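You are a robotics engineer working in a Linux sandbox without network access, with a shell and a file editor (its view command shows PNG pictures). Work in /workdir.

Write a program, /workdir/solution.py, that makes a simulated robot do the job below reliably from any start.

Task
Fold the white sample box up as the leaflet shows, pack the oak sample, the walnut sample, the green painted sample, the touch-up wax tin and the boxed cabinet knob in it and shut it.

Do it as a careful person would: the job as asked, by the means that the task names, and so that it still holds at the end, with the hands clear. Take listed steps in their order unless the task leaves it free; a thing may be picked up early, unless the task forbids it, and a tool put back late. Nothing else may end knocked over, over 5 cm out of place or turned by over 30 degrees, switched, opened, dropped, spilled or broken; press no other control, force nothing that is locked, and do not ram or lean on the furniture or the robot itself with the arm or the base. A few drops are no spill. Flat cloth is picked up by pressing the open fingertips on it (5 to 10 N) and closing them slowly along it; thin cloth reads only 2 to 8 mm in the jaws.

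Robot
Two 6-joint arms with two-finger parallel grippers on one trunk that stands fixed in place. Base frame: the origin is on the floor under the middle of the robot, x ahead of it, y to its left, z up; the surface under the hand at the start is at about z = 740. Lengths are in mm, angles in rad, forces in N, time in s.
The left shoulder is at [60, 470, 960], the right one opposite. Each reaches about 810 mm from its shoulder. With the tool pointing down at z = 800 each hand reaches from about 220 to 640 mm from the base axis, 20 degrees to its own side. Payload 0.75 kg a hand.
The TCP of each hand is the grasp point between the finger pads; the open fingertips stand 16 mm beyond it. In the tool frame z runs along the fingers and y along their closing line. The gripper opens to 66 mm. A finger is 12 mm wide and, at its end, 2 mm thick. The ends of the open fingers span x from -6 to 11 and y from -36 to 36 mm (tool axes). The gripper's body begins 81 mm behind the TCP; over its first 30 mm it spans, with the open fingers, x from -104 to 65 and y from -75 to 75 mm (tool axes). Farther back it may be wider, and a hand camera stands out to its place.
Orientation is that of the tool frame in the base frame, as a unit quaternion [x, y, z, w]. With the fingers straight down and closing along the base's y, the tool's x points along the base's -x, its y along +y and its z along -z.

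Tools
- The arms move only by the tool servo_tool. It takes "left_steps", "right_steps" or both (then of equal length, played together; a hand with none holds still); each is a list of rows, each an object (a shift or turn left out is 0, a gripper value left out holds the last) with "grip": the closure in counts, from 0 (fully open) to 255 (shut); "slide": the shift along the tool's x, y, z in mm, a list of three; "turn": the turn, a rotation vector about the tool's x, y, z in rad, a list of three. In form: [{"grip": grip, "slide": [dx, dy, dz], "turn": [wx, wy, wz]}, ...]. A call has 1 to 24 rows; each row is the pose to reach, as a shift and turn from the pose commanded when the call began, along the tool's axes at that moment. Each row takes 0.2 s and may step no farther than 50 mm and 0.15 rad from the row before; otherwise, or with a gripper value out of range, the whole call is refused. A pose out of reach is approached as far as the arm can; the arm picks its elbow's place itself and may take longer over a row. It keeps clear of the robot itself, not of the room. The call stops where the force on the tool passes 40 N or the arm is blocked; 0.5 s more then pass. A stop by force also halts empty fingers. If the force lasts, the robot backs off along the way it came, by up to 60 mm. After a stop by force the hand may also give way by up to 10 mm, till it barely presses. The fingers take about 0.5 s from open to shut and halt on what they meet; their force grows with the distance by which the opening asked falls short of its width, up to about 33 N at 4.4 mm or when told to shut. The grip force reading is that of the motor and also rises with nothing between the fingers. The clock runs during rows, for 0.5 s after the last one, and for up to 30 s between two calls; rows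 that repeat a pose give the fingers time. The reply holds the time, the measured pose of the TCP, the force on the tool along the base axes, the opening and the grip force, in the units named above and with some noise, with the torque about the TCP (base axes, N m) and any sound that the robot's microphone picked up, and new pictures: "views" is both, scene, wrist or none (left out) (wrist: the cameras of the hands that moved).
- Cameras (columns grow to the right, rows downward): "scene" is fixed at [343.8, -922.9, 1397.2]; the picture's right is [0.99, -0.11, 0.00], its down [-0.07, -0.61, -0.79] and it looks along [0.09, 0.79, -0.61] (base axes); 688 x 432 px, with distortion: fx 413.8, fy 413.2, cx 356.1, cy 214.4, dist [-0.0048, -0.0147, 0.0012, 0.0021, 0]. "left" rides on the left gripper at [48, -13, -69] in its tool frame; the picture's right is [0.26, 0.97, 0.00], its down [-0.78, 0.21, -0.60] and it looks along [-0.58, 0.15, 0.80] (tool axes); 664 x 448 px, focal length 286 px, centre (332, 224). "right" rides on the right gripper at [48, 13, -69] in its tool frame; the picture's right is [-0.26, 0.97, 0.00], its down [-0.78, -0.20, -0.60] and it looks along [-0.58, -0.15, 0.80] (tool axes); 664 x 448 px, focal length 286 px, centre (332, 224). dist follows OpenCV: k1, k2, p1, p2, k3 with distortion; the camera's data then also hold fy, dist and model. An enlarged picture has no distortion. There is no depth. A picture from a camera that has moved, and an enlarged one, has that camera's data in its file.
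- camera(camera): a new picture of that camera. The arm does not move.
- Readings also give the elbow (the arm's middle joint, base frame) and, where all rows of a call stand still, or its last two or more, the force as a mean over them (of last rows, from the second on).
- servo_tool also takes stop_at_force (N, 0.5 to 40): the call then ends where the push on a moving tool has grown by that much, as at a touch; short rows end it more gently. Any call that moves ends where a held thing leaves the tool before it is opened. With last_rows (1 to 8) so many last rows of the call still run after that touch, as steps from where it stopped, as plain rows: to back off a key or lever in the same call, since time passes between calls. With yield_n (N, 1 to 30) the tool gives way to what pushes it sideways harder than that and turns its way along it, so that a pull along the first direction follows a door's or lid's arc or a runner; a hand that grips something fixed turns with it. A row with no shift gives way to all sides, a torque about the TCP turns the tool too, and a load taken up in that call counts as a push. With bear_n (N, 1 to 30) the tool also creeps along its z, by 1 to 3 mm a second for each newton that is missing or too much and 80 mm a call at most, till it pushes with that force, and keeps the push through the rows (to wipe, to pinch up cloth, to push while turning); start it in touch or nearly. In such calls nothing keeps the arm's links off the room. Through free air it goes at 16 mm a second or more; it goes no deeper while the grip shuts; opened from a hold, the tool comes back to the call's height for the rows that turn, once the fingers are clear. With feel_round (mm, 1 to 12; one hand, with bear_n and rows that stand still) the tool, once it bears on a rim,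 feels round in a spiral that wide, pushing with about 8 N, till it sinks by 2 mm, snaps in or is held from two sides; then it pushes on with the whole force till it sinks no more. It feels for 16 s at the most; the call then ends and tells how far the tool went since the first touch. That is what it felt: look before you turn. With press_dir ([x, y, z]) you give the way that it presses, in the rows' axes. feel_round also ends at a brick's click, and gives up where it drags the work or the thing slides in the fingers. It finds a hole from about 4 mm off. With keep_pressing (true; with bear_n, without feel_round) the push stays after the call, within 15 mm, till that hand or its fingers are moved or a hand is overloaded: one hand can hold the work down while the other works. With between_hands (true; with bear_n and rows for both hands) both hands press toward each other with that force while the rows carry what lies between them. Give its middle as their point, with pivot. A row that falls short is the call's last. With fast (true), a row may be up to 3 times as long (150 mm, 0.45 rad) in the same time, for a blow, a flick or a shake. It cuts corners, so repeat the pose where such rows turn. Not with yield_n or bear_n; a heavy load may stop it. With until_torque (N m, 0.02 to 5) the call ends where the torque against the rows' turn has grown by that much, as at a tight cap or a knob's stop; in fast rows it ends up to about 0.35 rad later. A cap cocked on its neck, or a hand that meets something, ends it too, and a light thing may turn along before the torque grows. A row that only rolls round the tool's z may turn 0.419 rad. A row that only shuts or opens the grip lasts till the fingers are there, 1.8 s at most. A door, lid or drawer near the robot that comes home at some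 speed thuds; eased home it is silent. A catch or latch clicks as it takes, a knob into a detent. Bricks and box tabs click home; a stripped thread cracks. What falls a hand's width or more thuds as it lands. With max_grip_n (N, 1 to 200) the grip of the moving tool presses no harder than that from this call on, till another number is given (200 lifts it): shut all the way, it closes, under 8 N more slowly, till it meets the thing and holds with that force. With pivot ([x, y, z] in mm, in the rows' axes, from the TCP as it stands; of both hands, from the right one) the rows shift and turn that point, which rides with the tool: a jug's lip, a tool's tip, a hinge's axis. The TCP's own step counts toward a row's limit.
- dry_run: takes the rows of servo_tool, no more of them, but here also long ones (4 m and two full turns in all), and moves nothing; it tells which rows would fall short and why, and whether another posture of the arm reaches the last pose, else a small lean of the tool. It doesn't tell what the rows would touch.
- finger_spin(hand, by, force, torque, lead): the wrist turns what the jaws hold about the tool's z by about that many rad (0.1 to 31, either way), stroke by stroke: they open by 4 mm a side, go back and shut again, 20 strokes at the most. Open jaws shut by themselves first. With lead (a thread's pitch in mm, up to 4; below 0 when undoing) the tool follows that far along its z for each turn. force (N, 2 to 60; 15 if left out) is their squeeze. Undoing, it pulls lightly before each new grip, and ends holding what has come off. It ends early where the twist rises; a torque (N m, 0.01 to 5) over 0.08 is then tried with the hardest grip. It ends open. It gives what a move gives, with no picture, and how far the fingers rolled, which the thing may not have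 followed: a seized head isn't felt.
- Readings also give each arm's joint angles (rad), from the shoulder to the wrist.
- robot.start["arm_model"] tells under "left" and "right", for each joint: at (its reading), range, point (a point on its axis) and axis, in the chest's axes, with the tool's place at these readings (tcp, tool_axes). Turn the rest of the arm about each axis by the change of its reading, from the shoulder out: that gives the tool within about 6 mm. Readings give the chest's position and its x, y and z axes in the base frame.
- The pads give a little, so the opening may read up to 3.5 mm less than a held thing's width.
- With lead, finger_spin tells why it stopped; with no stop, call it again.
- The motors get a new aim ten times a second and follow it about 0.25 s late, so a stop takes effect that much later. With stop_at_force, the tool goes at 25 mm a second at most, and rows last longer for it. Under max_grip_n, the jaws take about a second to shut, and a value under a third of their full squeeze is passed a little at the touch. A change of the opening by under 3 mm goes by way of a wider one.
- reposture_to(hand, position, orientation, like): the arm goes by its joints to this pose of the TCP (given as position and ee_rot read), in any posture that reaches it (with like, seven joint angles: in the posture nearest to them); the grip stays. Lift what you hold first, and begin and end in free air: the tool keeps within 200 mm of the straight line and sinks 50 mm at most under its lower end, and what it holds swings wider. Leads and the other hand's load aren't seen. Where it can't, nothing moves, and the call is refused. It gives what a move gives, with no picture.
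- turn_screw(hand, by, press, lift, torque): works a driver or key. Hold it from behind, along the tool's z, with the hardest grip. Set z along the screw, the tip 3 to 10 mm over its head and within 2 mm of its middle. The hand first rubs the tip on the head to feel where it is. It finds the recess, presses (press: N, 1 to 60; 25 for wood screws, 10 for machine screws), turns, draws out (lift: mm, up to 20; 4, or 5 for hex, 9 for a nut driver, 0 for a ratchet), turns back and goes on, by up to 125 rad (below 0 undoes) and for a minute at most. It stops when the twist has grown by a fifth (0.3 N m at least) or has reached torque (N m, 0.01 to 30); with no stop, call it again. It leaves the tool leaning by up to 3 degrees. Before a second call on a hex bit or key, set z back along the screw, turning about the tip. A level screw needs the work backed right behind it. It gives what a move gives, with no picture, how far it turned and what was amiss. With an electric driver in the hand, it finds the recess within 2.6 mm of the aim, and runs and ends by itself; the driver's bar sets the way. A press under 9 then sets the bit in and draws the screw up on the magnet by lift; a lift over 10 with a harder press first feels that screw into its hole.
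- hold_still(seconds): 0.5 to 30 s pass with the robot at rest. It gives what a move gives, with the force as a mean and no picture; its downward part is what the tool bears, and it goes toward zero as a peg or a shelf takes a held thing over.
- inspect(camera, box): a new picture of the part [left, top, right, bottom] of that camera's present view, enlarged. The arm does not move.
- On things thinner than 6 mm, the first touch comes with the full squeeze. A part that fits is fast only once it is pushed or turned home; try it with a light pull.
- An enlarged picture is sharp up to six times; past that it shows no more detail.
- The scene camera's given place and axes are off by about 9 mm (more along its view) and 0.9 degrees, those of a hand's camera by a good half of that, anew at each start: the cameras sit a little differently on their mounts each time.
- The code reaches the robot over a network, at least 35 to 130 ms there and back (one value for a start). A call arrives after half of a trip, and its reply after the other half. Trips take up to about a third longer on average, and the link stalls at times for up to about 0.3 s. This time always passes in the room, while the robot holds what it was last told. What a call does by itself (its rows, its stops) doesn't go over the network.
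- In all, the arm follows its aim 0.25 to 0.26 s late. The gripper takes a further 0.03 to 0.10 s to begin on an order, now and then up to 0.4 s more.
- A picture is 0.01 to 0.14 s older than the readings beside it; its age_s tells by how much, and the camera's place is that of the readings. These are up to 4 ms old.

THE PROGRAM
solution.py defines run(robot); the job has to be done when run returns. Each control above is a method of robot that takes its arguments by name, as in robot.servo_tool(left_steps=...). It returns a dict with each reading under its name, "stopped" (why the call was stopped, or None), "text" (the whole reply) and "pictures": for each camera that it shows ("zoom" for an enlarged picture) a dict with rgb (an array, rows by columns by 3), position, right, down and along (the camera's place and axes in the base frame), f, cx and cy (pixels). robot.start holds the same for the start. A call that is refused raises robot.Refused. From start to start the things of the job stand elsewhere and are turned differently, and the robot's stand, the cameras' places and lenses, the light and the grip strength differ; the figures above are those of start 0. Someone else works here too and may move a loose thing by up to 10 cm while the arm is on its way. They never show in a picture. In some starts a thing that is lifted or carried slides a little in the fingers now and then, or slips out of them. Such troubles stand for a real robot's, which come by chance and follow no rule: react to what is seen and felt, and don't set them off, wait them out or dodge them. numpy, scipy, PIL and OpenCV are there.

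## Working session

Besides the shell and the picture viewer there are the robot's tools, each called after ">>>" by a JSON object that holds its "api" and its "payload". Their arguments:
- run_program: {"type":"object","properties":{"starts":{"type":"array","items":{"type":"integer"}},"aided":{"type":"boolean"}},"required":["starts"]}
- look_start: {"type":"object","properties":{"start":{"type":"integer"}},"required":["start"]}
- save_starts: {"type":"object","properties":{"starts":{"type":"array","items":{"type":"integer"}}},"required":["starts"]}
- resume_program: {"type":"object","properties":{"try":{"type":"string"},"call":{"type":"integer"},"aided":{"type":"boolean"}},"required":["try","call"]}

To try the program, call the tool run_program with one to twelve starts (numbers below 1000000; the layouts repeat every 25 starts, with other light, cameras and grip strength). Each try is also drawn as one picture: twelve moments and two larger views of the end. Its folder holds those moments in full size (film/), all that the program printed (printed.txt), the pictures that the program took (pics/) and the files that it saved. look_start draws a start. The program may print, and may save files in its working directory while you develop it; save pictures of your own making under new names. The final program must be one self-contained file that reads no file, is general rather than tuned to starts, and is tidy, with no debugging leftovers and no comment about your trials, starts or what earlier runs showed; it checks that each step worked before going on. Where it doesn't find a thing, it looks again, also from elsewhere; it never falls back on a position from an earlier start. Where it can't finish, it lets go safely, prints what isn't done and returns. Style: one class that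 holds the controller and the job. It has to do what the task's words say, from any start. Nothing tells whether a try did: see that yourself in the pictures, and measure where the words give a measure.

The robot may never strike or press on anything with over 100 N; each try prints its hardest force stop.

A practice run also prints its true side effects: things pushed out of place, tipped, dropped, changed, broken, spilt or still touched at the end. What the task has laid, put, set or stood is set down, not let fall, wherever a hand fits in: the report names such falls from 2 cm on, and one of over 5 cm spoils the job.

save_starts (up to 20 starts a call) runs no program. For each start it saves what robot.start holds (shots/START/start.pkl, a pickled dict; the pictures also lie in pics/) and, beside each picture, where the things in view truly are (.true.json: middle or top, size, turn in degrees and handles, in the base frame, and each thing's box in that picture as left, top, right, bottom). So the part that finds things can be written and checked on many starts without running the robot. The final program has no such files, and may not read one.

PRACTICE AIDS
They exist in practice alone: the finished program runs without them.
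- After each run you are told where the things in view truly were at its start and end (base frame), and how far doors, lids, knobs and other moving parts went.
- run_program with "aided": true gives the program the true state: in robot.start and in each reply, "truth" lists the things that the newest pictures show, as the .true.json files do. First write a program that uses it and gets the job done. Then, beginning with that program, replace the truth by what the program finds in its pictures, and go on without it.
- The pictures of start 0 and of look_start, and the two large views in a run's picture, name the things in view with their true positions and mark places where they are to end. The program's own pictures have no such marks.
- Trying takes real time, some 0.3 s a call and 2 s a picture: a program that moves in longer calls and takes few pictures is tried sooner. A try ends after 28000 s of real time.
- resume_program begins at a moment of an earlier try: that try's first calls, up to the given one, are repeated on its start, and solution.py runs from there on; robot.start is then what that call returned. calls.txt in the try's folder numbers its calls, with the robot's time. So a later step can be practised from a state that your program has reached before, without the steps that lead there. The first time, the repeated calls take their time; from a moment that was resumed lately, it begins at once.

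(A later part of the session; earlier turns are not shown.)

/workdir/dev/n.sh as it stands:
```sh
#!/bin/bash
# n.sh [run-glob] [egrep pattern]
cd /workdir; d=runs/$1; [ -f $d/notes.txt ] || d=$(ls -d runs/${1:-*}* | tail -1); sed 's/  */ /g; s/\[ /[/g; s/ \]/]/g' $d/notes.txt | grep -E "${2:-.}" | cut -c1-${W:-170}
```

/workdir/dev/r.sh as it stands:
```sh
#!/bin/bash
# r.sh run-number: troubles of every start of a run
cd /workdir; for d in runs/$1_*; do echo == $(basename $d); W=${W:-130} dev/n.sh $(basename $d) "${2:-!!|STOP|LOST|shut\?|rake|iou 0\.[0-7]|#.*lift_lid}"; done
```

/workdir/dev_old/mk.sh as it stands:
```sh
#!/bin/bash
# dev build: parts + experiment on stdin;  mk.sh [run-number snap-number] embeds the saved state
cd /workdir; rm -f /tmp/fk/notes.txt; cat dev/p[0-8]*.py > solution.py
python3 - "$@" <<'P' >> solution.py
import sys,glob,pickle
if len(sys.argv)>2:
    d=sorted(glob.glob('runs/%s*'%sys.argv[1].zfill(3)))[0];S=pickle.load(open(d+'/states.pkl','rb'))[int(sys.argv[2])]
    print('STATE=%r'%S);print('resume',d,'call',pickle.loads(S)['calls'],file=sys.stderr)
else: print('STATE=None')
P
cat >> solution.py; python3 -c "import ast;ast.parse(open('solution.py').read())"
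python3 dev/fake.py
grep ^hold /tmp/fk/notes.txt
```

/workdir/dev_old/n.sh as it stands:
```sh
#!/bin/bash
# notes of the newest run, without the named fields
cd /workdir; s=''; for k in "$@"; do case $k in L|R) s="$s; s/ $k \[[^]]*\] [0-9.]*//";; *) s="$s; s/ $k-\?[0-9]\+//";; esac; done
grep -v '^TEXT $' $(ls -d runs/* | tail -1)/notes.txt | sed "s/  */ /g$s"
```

>>> {"api": "run_program", "payload": {"starts": [13,14,16,17,18,19], "aided": true}}

```text
start 13: the program ran to its end; ended at 897 s after 457 calls; force stops 0; side effects: none; picture: runs/082_start13/film.png
truly, at the start (base frame, mm): white sample box middle [402.0, -26.0, 741.0], turned 0.0 degrees; oak sample middle [318.0, -321.0, 749.0], turned 34.0 degrees; white sample box inside top [402.0, -24.0, 743.0], turned 0.0 degrees; walnut sample middle [674.0, -273.0, 749.0], turned -25.0 degrees; green painted sample middle [477.0, -297.0, 749.0], turned 20.0 degrees; touch-up wax tin middle [464.0, 543.0, 750.0], turned -27.0 degrees; boxed cabinet knob middle [399.0, 433.0, 752.0], turned 70.0 degrees; white sample box left front ear middle [263.0, -143.0, 741.0], turned to -0.0 degrees (shut 90.0, open 0.0); white sample box front wall middle [402.0, -145.0, 741.0], turned to -0.0 degrees (shut 90.0, open 0.0); white sample box wall top middle [402.0, -176.0, 741.0], turned to -0.0 degrees (shut 90.0, open 0.0); white sample box lid middle [402.0, 208.0, 741.0], turned to 0.0 degrees (shut 90.0, open 0.0); white sample box inner wall middle [402.0, -206.0, 741.0], turned to -0.0 degrees (shut 90.0, open 0.0); white sample box left lid wing middle [274.0, 211.0, 741.0], turned to 0.0 degrees (shut 90.0, open 0.0); white sample box left side middle [263.0, -26.0, 741.0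], turned to 0.0 degrees (shut 90.0, open 0.0); white sample box back wall middle [402.0, 94.0, 741.0], turned to -0.0 degrees (shut 90.0, open 0.0); white sample box lid flap middle [402.0, 317.0, 741.0], turned to 0.0 degrees (shut 90.0, open 0.0)
truly, at the end (base frame, mm): white sample box middle [388.0, -40.0, 741.0], turned -1.0 degrees; white sample box wall top middle [387.0, -129.0, 797.0], turned to 82.5 degrees (shut 90.0, open 0.0); white sample box front wall middle [387.0, -132.0, 769.0], turned to 89.5 degrees (shut 90.0, open 0.0); white sample box inner wall middle [387.0, -125.0, 770.0], turned to 96.7 degrees (shut 90.0, open 0.0); white sample box lid flap middle [387.0, -121.0, 768.0], turned to 85.9 degrees (shut 90.0, open 0.0); white sample box left back ear middle [306.0, 49.0, 769.0], turned to 89.6 degrees (shut 90.0, open 0.0); white sample box lid middle [388.0, -33.0, 794.0], turned to 94.0 degrees (shut 90.0, open 0.0); white sample box back wall middle [389.0, 52.0, 769.0], turned to 87.9 degrees (shut 90.0, open 0.0); white sample box left side middle [276.0, -39.0, 769.0], turned to 89.5 degrees (shut 90.0, open 0.0); white sample box left lid wing middle [284.0, -35.0, 772.0], turned to 96.9 degrees (shut 90.0, open 0.0); white sample box right lid wing middle [491.0, -37.0, 772.0], turned to 100.3 degrees (shut 90.0, open 0.0); white sample box right side middle [500.0, -41.0, 769.0], turned to 89.5 degrees (shut 90.0, open 0.0)
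truly, parts that move: white sample box left front ear turns from 90 (shut) to 0 (open) degrees: -0 at the start, -68.5 to 166.7 on the way, 89.6 at the end; white sample box front wall turns from 90 (shut) to 0 (open) degrees: -0 at the start, -0.2 to 90.5 on the way, 89.5 at the end; white sample box wall top turns from 90 (shut) to 0 (open) degrees: -0 at the start, -0.2 to 98.2 on the way, 82.5 at the end; white sample box lid turns from 90 (shut) to 0 (open) degrees: 0 at the start, -0.8 to 94 on the way, 94 at the end; white sample box inner wall turns from 90 (shut) to 0 (open) degrees: -0 at the start, -0 to 109.3 on the way, 96.7 at the end; white sample box left lid wing turns from 90 (shut) to 0 (open) degrees: 0 at the start, 0 to 166.2 on the way, 96.9 at the end; white sample box left side turns from 90 (shut) to 0 (open) degrees: 0 at the start, 0 to 158 on the way, 89.5 at the end; white sample box back wall turns from 90 (shut) to 0 (open) degrees: -0 at the start, -0.1 to 87.9 on the way, 87.9 at the end
The box is folded up, packed and shut.

start 14: the program ran to its end; ended at 878 s after 422 calls; force stops 0; side effects: none; picture: runs/082_start14/film.png
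truly, at the start (base frame, mm): white sample box middle [382.0, -88.0, 741.0], turned 10.0 degrees; oak sample middle [288.0, -404.0, 749.0], turned 15.0 degrees; white sample box inside top [381.0, -86.0, 743.0], turned 10.0 degrees; walnut sample middle [493.0, -361.0, 749.0], turned -33.0 degrees; green painted sample middle [526.0, -499.0, 749.0], turned -56.0 degrees; touch-up wax tin middle [503.0, 512.0, 750.0], turned 65.0 degrees; boxed cabinet knob middle [552.0, 293.0, 752.0], turned -156.0 degrees; white sample box front wall middle [403.0, -205.0, 741.0], turned to -0.0 degrees (shut 90.0, open 0.0); white sample box wall top middle [408.0, -235.0, 741.0], turned to -0.0 degrees (shut 90.0, open 0.0); white sample box inner wall middle [414.0, -265.0, 741.0], turned to -0.0 degrees (shut 90.0, open 0.0); white sample box left front ear middle [266.0, -228.0, 741.0], turned to -0.0 degrees (shut 90.0, open 0.0); white sample box left side middle [245.0, -112.0, 741.0], turned to 0.0 degrees (shut 90.0, open 0.0); white sample box right front ear middle [539.0, -179.0, 741.0], turned to -0.0 degrees (shut 90.0, open 0.0); white sample box left lid wing middle [213.0, 122.0, 741.0], turned to 0.0 degrees (shut 90.0, open 0.0); white sample box lid middle [340.0, 142.0, 741.0], turned to 0.0 degrees (shut 90.0, open 0.0); white sample box back wall middle [360.0, 30.0, 741.0], turned to -0.0 degrees (shut 90.0, open 0.0)
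truly, at the end (base frame, mm): white sample box middle [391.0, -36.0, 741.0], turned 0.0 degrees; white sample box wall top middle [390.0, -125.0, 797.0], turned to 83.1 degrees (shut 90.0, open 0.0); white sample box front wall middle [390.0, -128.0, 769.0], turned to 89.5 degrees (shut 90.0, open 0.0); white sample box inner wall middle [390.0, -121.0, 770.0], turned to 96.1 degrees (shut 90.0, open 0.0); white sample box lid flap middle [390.0, -116.0, 771.0], turned to 86.9 degrees (shut 90.0, open 0.0); white sample box left back ear middle [309.0, 53.0, 769.0], turned to 89.7 degrees (shut 90.0, open 0.0); white sample box back wall middle [391.0, 56.0, 769.0], turned to 87.8 degrees (shut 90.0, open 0.0); white sample box lid middle [391.0, -29.0, 795.0], turned to 92.9 degrees (shut 90.0, open 0.0); white sample box left lid wing middle [286.0, -32.0, 774.0], turned to 94.6 degrees (shut 90.0, open 0.0); white sample box left side middle [279.0, -35.0, 769.0], turned to 89.4 degrees (shut 90.0, open 0.0); white sample box right lid wing middle [494.0, -33.0, 774.0], turned to 100.1 degrees (shut 90.0, open 0.0); white sample box right side middle [503.0, -37.0, 769.0], turned to 89.4 degrees (shut 90.0, open 0.0)
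truly, parts that move: white sample box front wall turns from 90 (shut) to 0 (open) degrees: -0 at the start, -0.2 to 90.5 on the way, 89.5 at the end; white sample box wall top turns from 90 (shut) to 0 (open) degrees: -0 at the start, -0.2 to 98.1 on the way, 83.1 at the end; white sample box inner wall turns from 90 (shut) to 0 (open) degrees: -0 at the start, -0 to 109.7 on the way, 96.1 at the end; white sample box left front ear turns from 90 (shut) to 0 (open) degrees: -0 at the start, -72.2 to 166.4 on the way, 89.6 at the end; white sample box left side turns from 90 (shut) to 0 (open) degrees: 0 at the start, 0 to 159.1 on the way, 89.4 at the end; white sample box right front ear turns from 90 (shut) to 0 (open) degrees: -0 at the start, -30 to 158.6 on the way, 89.6 at the end; white sample box left lid wing turns from 90 (shut) to 0 (open) degrees: 0 at the start, 0 to 162.7 on the way, 94.6 at the end; white sample box lid turns from 90 (shut) to 0 (open) degrees: 0 at the start, -0.9 to 92.9 on the way, 92.9 at the end
The box is folded up, packed and shut.

start 16: the program ran to its end; ended at 969 s after 483 calls; force stops 0; side effects: none; picture: runs/082_start16/film.png
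truly, at the start (base frame, mm): white sample box middle [455.0, -94.0, 741.0], turned 30.0 degrees; oak sample middle [572.0, -361.0, 749.0], turned 32.0 degrees; white sample box inside top [454.0, -93.0, 743.0], turned 30.0 degrees; walnut sample middle [397.0, -351.0, 749.0], turned 77.0 degrees; green painted sample middle [446.0, -503.0, 749.0], turned -88.0 degrees; touch-up wax tin middle [279.0, 353.0, 750.0], turned 133.0 degrees; boxed cabinet knob middle [618.0, 354.0, 752.0], turned 75.0 degrees; white sample box left front ear middle [394.0, -266.0, 741.0], turned to -0.0 degrees (shut 90.0, open 0.0); white sample box left side middle [334.0, -164.0, 741.0], turned to 0.0 degrees (shut 90.0, open 0.0); white sample box lid middle [337.0, 107.0, 741.0], turned to 0.0 degrees (shut 90.0, open 0.0); white sample box back wall middle [394.0, 9.0, 741.0], turned to -0.0 degrees (shut 90.0, open 0.0); white sample box left lid wing middle [224.0, 45.0, 741.0], turned to 0.0 degrees (shut 90.0, open 0.0); white sample box lid flap middle [281.0, 202.0, 741.0], turned to 0.0 degrees (shut 90.0, open 0.0); white sample box right lid wing middle [446.0, 175.0, 741.0], turned to 0.0 degrees (shut 90.0, open 0.0); white sample box front wall middle [515.0, -197.0, 741.0], turned to -0.0 degrees (shut 90.0, open 0.0); white sample box left back ear middle [275.0, -63.0, 741.0], turned to 0.0 degrees (shut 90.0, open 0.0)
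truly, at the end (base frame, mm): white sample box middle [383.0, -35.0, 741.0], turned 0.0 degrees; white sample box wall top middle [383.0, -123.0, 797.0], turned to 79.2 degrees (shut 90.0, open 0.0); white sample box front wall middle [383.0, -126.0, 769.0], turned to 89.6 degrees (shut 90.0, open 0.0); white sample box inner wall middle [383.0, -119.0, 771.0], turned to 99.9 degrees (shut 90.0, open 0.0); white sample box lid flap middle [383.0, -116.0, 769.0], turned to 88.6 degrees (shut 90.0, open 0.0); white sample box left back ear middle [300.0, 54.0, 769.0], turned to 89.6 degrees (shut 90.0, open 0.0); white sample box back wall middle [383.0, 57.0, 769.0], turned to 89.9 degrees (shut 90.0, open 0.0); white sample box lid middle [383.0, -29.0, 794.0], turned to 91.7 degrees (shut 90.0, open 0.0); white sample box left lid wing middle [278.0, -32.0, 773.0], turned to 95.8 degrees (shut 90.0, open 0.0); white sample box left side middle [271.0, -35.0, 769.0], turned to 89.4 degrees (shut 90.0, open 0.0); white sample box right lid wing middle [486.0, -32.0, 773.0], turned to 100.9 degrees (shut 90.0, open 0.0); white sample box right side middle [495.0, -35.0, 769.0], turned to 89.4 degrees (shut 90.0, open 0.0)
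truly, parts that move: white sample box left front ear turns from 90 (shut) to 0 (open) degrees: -0 at the start, -67.6 to 165.3 on the way, 89.6 at the end; white sample box left side turns from 90 (shut) to 0 (open) degrees: 0 at the start, 0 to 157.7 on the way, 89.4 at the end; white sample box lid turns from 90 (shut) to 0 (open) degrees: 0 at the start, -1.2 to 91.7 on the way, 91.7 at the end; white sample box back wall turns from 90 (shut) to 0 (open) degrees: -0 at the start, -0.1 to 90.3 on the way, 89.9 at the end; white sample box left lid wing turns from 90 (shut) to 0 (open) degrees: 0 at the start, 0 to 164.1 on the way, 95.8 at the end; white sample box lid flap turns from 90 (shut) to 0 (open) degrees: 0 at the start, 0 to 107.3 on the way, 88.6 at the end; white sample box right lid wing turns from 90 (shut) to 0 (open) degrees: 0 at the start, 0 to 172 on the way, 100.9 at the end; white sample box front wall turns from 90 (shut) to 0 (open) degrees: -0 at the start, -0.2 to 90.5 on the way, 89.6 at the end
The box is folded up, packed and shut.

start 17: the program ran to its end; ended at 770 s after 376 calls; force stops 3, the hardest at 40 N; side effects: sample box is still touched; sample box front is still touched; picture: runs/082_start17/film.png
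truly, at the start (base frame, mm): white sample box middle [408.0, -51.0, 741.0], turned -19.0 degrees; oak sample middle [525.0, -420.0, 749.0], turned -124.0 degrees; white sample box inside top [409.0, -49.0, 743.0], turned -19.0 degrees; walnut sample middle [501.0, -296.0, 749.0], turned 166.0 degrees; green painted sample middle [601.0, -270.0, 749.0], turned -52.0 degrees; touch-up wax tin middle [472.0, 409.0, 750.0], turned -44.0 degrees; boxed cabinet knob middle [633.0, 386.0, 752.0], turned 159.0 degrees; white sample box left back ear middle [314.0, 105.0, 741.0], turned to 0.0 degrees (shut 90.0, open 0.0); white sample box left side middle [277.0, -7.0, 741.0], turned to 0.0 degrees (shut 90.0, open 0.0); white sample box back wall middle [446.0, 62.0, 741.0], turned to -0.0 degrees (shut 90.0, open 0.0); white sample box left lid wing middle [362.0, 214.0, 741.0], turned to 0.0 degrees (shut 90.0, open 0.0); white sample box front wall middle [370.0, -164.0, 741.0], turned to -0.0 degrees (shut 90.0, open 0.0); white sample box wall top middle [361.0, -193.0, 741.0], turned to -0.0 degrees (shut 90.0, open 0.0); white sample box inner wall middle [351.0, -222.0, 741.0], turned to -0.0 degrees (shut 90.0, open 0.0); white sample box lid middle [483.0, 170.0, 741.0], turned to 0.0 degrees (shut 90.0, open 0.0); white sample box left front ear middle [239.0, -118.0, 741.0], turned to -0.0 degrees (shut 90.0, open 0.0)
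truly, at the end (base frame, mm): white sample box middle [456.0, -11.0, 741.0], turned 10.0 degrees; oak sample middle [525.0, -420.0, 749.0], turned -124.0 degrees; white sample box inside top [456.0, -10.0, 743.0], turned 10.0 degrees; walnut sample middle [422.0, -397.0, 749.0], turned -179.0 degrees; green painted sample middle [601.0, -270.0, 749.0], turned -52.0 degrees; touch-up wax tin middle [461.0, 479.0, 750.0], turned -43.0 degrees; boxed cabinet knob middle [633.0, 386.0, 752.0], turned 159.0 degrees; white sample box back wall middle [436.0, 106.0, 742.0], turned to 0.4 degrees (shut 90.0, open 0.0); white sample box front wall middle [471.0, -102.0, 769.0], turned to 89.8 degrees (shut 90.0, open 0.0); white sample box wall top middle [471.0, -99.0, 798.0], turned to 72.7 degrees (shut 90.0, open 0.0); white sample box inner wall middle [470.0, -95.0, 771.0], turned to 106.2 degrees (shut 90.0, open 0.0); white sample box left front ear middle [389.0, -112.0, 770.0], turned to 89.6 degrees (shut 90.0, open 0.0); white sample box left back ear middle [360.0, 59.0, 770.0], turned to 94.7 degrees (shut 90.0, open 0.0); white sample box right back ear middle [523.0, 89.0, 770.0], turned to 89.5 degrees (shut 90.0, open 0.0); white sample box left side middle [345.0, -30.0, 769.0], turned to 88.6 degrees (shut 90.0, open 0.0); white sample box right side middle [567.0, 7.0, 769.0], turned to 88.5 degrees (shut 90.0, open 0.0)
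truly, parts that move: white sample box left back ear turns from 90 (shut) to 0 (open) degrees: 0 at the start, -71.9 to 167 on the way, 94.7 at the end; white sample box left side turns from 90 (shut) to 0 (open) degrees: 0 at the start, 0 to 159.1 on the way, 88.6 at the end; white sample box back wall turns from 90 (shut) to 0 (open) degrees: -0 at the start, -0 to 6.5 on the way, 0.4 at the end; white sample box left lid wing turns from 90 (shut) to 0 (open) degrees: 0 at the start, 0 to 0.5 on the way, 0.4 at the end; white sample box front wall turns from 90 (shut) to 0 (open) degrees: -0 at the start, -0.2 to 90.5 on the way, 89.8 at the end; white sample box wall top turns from 90 (shut) to 0 (open) degrees: -0 at the start, -0 to 88 on the way, 72.7 at the end; white sample box inner wall turns from 90 (shut) to 0 (open) degrees: -0 at the start, -0 to 113.4 on the way, 106.2 at the end; white sample box lid turns from 90 (shut) to 0 (open) degrees: 0 at the start, -0.3 to 0 on the way, 0 at the end

start 18: the program ran to its end; ended at 841 s after 426 calls; force stops 0; side effects: none; picture: runs/082_start18/film.png
truly, at the start (base frame, mm): white sample box middle [454.0, -109.0, 741.0], turned -6.0 degrees; oak sample middle [593.0, -393.0, 749.0], turned -142.0 degrees; white sample box inside top [454.0, -107.0, 743.0], turned -6.0 degrees; walnut sample middle [392.0, -411.0, 749.0], turned -68.0 degrees; green painted sample middle [673.0, -285.0, 749.0], turned -159.0 degrees; touch-up wax tin middle [630.0, 294.0, 750.0], turned -61.0 degrees; boxed cabinet knob middle [525.0, 314.0, 752.0], turned -11.0 degrees; white sample box left back ear middle [327.0, 22.0, 741.0], turned to 0.0 degrees (shut 90.0, open 0.0); white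 sample box left lid wing middle [350.0, 140.0, 741.0], turned to 0.0 degrees (shut 90.0, open 0.0); white sample box back wall middle [466.0, 10.0, 741.0], turned to -0.0 degrees (shut 90.0, open 0.0); white sample box lid middle [477.0, 123.0, 741.0], turned to 0.0 degrees (shut 90.0, open 0.0); white sample box left side middle [316.0, -95.0, 741.0], turned to 0.0 degrees (shut 90.0, open 0.0); white sample box lid flap middle [488.0, 232.0, 741.0], turned to 0.0 degrees (shut 90.0, open 0.0); white sample box right lid wing middle [606.0, 114.0, 741.0], turned to 0.0 degrees (shut 90.0, open 0.0); white sample box right back ear middle [604.0, -5.0, 741.0], turned to 0.0 degrees (shut 90.0, open 0.0); white sample box left front ear middle [304.0, -212.0, 741.0], turned to -0.0 degrees (shut 90.0, open 0.0)
truly, at the end (base frame, mm): white sample box middle [398.0, -46.0, 741.0], turned 0.0 degrees; white sample box wall top middle [398.0, -135.0, 797.0], turned to 81.0 degrees (shut 90.0, open 0.0); white sample box front wall middle [398.0, -138.0, 769.0], turned to 89.6 degrees (shut 90.0, open 0.0); white sample box inner wall middle [398.0, -131.0, 771.0], turned to 98.2 degrees (shut 90.0, open 0.0); white sample box lid flap middle [398.0, -127.0, 768.0], turned to 86.0 degrees (shut 90.0, open 0.0); white sample box lid middle [398.0, -39.0, 794.0], turned to 93.8 degrees (shut 90.0, open 0.0); white sample box left side middle [287.0, -46.0, 769.0], turned to 89.8 degrees (shut 90.0, open 0.0); white sample box left lid wing middle [294.0, -42.0, 772.0], turned to 97.5 degrees (shut 90.0, open 0.0); white sample box left back ear middle [317.0, 43.0, 769.0], turned to 89.5 degrees (shut 90.0, open 0.0); white sample box back wall middle [399.0, 46.0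, 769.0], turned to 87.8 degrees (shut 90.0, open 0.0); white sample box right lid wing middle [501.0, -43.0, 773.0], turned to 100.6 degrees (shut 90.0, open 0.0); white sample box right side middle [510.0, -47.0, 769.0], turned to 89.5 degrees (shut 90.0, open 0.0)
truly, parts that move: white sample box left back ear turns from 90 (shut) to 0 (open) degrees: 0 at the start, -67.3 to 169.3 on the way, 89.5 at the end; white sample box left lid wing turns from 90 (shut) to 0 (open) degrees: 0 at the start, 0 to 167.4 on the way, 97.5 at the end; white sample box back wall turns from 90 (shut) to 0 (open) degrees: -0 at the start, -0.1 to 87.8 on the way, 87.8 at the end; white sample box lid turns from 90 (shut) to 0 (open) degrees: 0 at the start, -1.4 to 93.8 on the way, 93.8 at the end; white sample box left side turns from 90 (shut) to 0 (open) degrees: 0 at the start, 0 to 157.7 on the way, 89.8 at the end; white sample box lid flap turns from 90 (shut) to 0 (open) degrees: 0 at the start, 0 to 108.6 on the way, 86 at the end; white sample box right lid wing turns from 90 (shut) to 0 (open) degrees: 0 at the start, 0 to 172 on the way, 100.6 at the end; white sample box right back ear turns from 90 (shut) to 0 (open) degrees: 0 at the start, -33 to 154.8 on the way, 89.5 at the end
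The box is folded up, packed and shut.

start 19: the program ran to its end; ended at 790 s after 370 calls; force stops 0; side effects: none; picture: runs/082_start19/film.png
truly, at the start (base frame, mm): white sample box middle [372.0, -93.0, 741.0], turned 24.0 degrees; oak sample middle [414.0, -434.0, 749.0], turned 149.0 degrees; white sample box inside top [372.0, -91.0, 743.0], turned 24.0 degrees; walnut sample middle [519.0, -367.0, 749.0], turned -76.0 degrees; green painted sample middle [582.0, -471.0, 749.0], turned 131.0 degrees; touch-up wax tin middle [545.0, 367.0, 750.0], turned 177.0 degrees; boxed cabinet knob middle [398.0, 333.0, 752.0], turned 128.0 degrees; white sample box back wall middle [324.0, 16.0, 741.0], turned to -0.0 degrees (shut 90.0, open 0.0); white sample box lid middle [278.0, 121.0, 741.0], turned to -0.0 degrees (shut 90.0, open 0.0); white sample box right back ear middle [452.0, 71.0, 741.0], turned to 0.0 degrees (shut 90.0, open 0.0); white sample box right lid wing middle [395.0, 176.0, 741.0], turned to 0.0 degrees (shut 90.0, open 0.0); white sample box lid flap middle [234.0, 221.0, 741.0], turned to 0.0 degrees (shut 90.0, open 0.0); white sample box right side middle [500.0, -37.0, 741.0], turned to 0.0 degrees (shut 90.0, open 0.0); white sample box wall top middle [433.0, -230.0, 741.0], turned to -0.0 degrees (shut 90.0, open 0.0); white sample box inner wall middle [445.0, -258.0, 741.0], turned to -0.0 degrees (shut 90.0, open 0.0); white sample box front wall middle [420.0, -202.0, 741.0], turned to -0.0 degrees (shut 90.0, open 0.0)
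truly, at the end (base frame, mm): white sample box middle [439.0, -33.0, 741.0], turned 3.0 degrees; oak sample middle [414.0, -434.0, 749.0], turned 149.0 degrees; white sample box inside top [439.0, -31.0, 743.0], turned 3.0 degrees; walnut sample middle [519.0, -367.0, 749.0], turned -76.0 degrees; green painted sample middle [582.0, -471.0, 749.0], turned 131.0 degrees; touch-up wax tin middle [560.0, 457.0, 750.0], turned 169.0 degrees; boxed cabinet knob middle [396.0, 438.0, 752.0], turned 136.0 degrees; white sample box wall top middle [444.0, -121.0, 797.0], turned to 78.1 degrees (shut 90.0, open 0.0); white sample box left back ear middle [352.0, 48.0, 769.0], turned to 95.2 degrees (shut 90.0, open 0.0); white sample box left lid wing middle [298.0, 196.0, 742.0], turned to 0.1 degrees (shut 90.0, open 0.0); white sample box front wall middle [444.0, -125.0, 769.0], turned to 89.6 degrees (shut 90.0, open 0.0); white sample box inner wall middle [444.0, -118.0, 771.0], turned to 101.0 degrees (shut 90.0, open 0.0); white sample box left side middle [328.0, -39.0, 769.0], turned to 89.8 degrees (shut 90.0, open 0.0); white sample box lid middle [427.0, 200.0, 742.0], turned to -0.1 degrees (shut 90.0, open 0.0); white sample box back wall middle [433.0, 86.0, 742.0], turned to 0.1 degrees (shut 90.0, open 0.0); white sample box right back ear middle [517.0, 57.0, 770.0], turned to 94.3 degrees (shut 90.0, open 0.0)
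truly, parts that move: white sample box back wall turns from 90 (shut) to 0 (open) degrees: -0 at the start, -0 to 2.7 on the way, 0.1 at the end; white sample box lid turns from 90 (shut) to 0 (open) degrees: -0 at the start, -0.3 to -0 on the way, -0.1 at the end; white sample box right back ear turns from 90 (shut) to 0 (open) degrees: 0 at the start, -52.6 to 164.9 on the way, 94.3 at the end; white sample box right lid wing turns from 90 (shut) to 0 (open) degrees: 0 at the start, 0 to 0.2 on the way, 0.1 at the end; white sample box lid flap turns from 90 (shut) to 0 (open) degrees: 0 at the start, 0 to 0.2 on the way, 0.1 at the end; white sample box right side turns from 90 (shut) to 0 (open) degrees: 0 at the start, 0 to 153.7 on the way, 88.8 at the end; white sample box wall top turns from 90 (shut) to 0 (open) degrees: -0 at the start, -0 to 89.8 on the way, 78.1 at the end; white sample box inner wall turns from 90 (shut) to 0 (open) degrees: -0 at the start, -0.1 to 110.7 on the way, 101 at the end
```

```bash
cd /workdir/dev; ./r.sh 082
```

```text
== 082_start13
t842 #24 lift_lid box 389 -40 1.1 err 1.1 -0.9 1.2 LID0/12 FLAP59/50
t895 v87 shut? box 388 -41 -0.5 err 0.5 -0.6 0.2 LBE95/90 BW88/88 LID94/94 FLAP88/86
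== 082_start14
t824 #24 lift_lid box 392 -37 -0.2 err 1.4 0.8 -0.4 LID0/11 FLAP57/49
t876 v78 shut? box 389 -37 -0.5 err -1.9 -1.0 -0.2 BW88/88 LID93/93 FLAP88/87
== 082_start16
t912 #24 lift_lid box 387 -38 0.3 err 5.2 -4.9 -0.6 LID0/12 FLAP59/51
t966 v90 shut? box 384 -40 -0.3 err 1.2 -5.6 -0.3 LBE94/90 BW88/90 LID93/92 FLAP88/89
== 082_start17
t468 !! not done
t473 v36 LOST box 416 -37 -1.4 err 0.1 -8.2 -0.7 RFE85/90 FW50/90 WT30/75 IW20/104 ag 0/8
t538 !! not done
t543 v39 LOST box 422 -35 -0.7 err 0.0 -8.0 -0.7 LFE83/90 RFE85/90 FW50/90 WT30/76 IW20/103 ag 0/8
t595 STOP a move ended early: stopped in row 2 (left hand): the force on the tool passed its limit at 40 N (the readings are from 
t595 !! folding the front wall a move ended early: stopped in row 2 (left hand): the force on the tool passed its limit at 40 N (t
t609 v42 LOST box 452 -7 5.7 err 0.9 -7.5 -0.5 LFE82/90 RFE85/90 FW50/90 WT30/74 IW20/105 ag 0/8
t661 STOP a move ended early: stopped in row 2 (left hand): the force on the tool passed its limit at 40 N (the readings are from 
t661 !! folding the front wall a move ended early: stopped in row 2 (left hand): the force on the tool passed its limit at 40 N (t
t718 v52 LOST box 431 -37 1.8 err 0.3 -7.8 -1.0 LFE82/90 FW50/90 WT30/73 IW20/106 ag 0/9
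t770 STOP a move ended early: stopped in row 2 (left hand): the force on the tool passed its limit at 40 N (the readings are from 
t770 !! folding the front wall a move ended early: stopped in row 2 (left hand): the force on the tool passed its limit at 40 N (t
== 082_start18
t676 v59 held oak iou 0.77 51124 jaws 44.9 tilt 0 dz 5 h 89
t786 #24 lift_lid box 400 -41 0.2 err 3.5 2.8 -0.0 LID0/12 FLAP59/51
t839 v74 shut? box 398 -45 -0.3 err 0.1 1.4 -0.0 LBE95/90 BW88/88 LID94/94 FLAP88/86
== 082_start19
t517 !! not done
t522 v41 LOST box 413 -39 -1.4 err -6.3 -4.0 -0.6 FW50/90 WT30/77 IW20/102 ag 0/6
t585 !! not done
t590 v44 LOST box 418 -39 -0.3 err -6.1 -4.4 -0.5 LFE82/90 RFE86/90 FW50/90 WT30/77 IW20/102 ag 0/6
t654 !! not done
t658 v47 LOST box 422 -37 0.6 err -6.4 -4.2 -0.6 LFE82/90 RFE85/90 FW50/90 WT30/77 IW20/102 ag 0/6
t721 !! not done
t726 v50 LOST box 427 -36 1.6 err -6.0 -4.3 -0.5 LFE81/90 RFE85/90 FW50/90 WT30/78 IW20/101 ag 0/6
t789 !! not done
```

```bash
cd /workdir/dev; wc -l p*.py; cat mk.sh; cat n.sh; cat r.sh; cat e.sh
```

```text
   339 p0_head.py
   198 p1_motion.py
   116 p2_plan.py
   181 p3_see.py
   177 p4_look.py
   349 p5_fold.py
   357 p6_job.py
   133 p8_dev.py
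  1850 total
#!/bin/bash
# dev build: parts + experiment on stdin;  mk.sh [run-glob snap-number] embeds the saved state
cd /workdir; cat dev/p[0-8]*.py > solution.py
python3 - "$@" <<'P' >> solution.py
import sys,glob,pickle,zlib
if len(sys.argv)>2:
    d=sorted(glob.glob('runs/%s'%sys.argv[1])+glob.glob('runs/%s_*'%sys.argv[1].zfill(3)))[0];S=pickle.load(open(d+'/states.pkl','rb'))[int(sys.argv[2])]
    print('STATE=%r'%S);print('resume',d,'call',pickle.loads(zlib.decompress(S))['calls'],file=sys.stderr)
else: print('STATE=None')
P
cat >> solution.py; python3 -c "import ast;ast.parse(open('solution.py').read())"
#!/bin/bash
# n.sh [run-glob] [egrep pattern]
cd /workdir; d=runs/$1; [ -f $d/notes.txt ] || d=$(ls -d runs/${1:-*}* | tail -1); sed 's/  */ /g; s/\[ /[/g; s/ \]/]/g' $d/notes.txt | grep -E "${2:-.}" | cut -c1-${W:-170}
#!/bin/bash
# r.sh run-number: troubles of every start of a run
cd /workdir; for d in runs/$1_*; do echo == $(basename $d); W=${W:-130} dev/n.sh $(basename $d) "${2:-!!|STOP|LOST|shut\?|rake|iou 0\.[0-7]|#.*lift_lid}"; done
#!/bin/bash
cd /workdir/dev; (echo "exec(open('ed.py').read())"; cat) > /tmp/last_edit.py; python3 /tmp/last_edit.py
```

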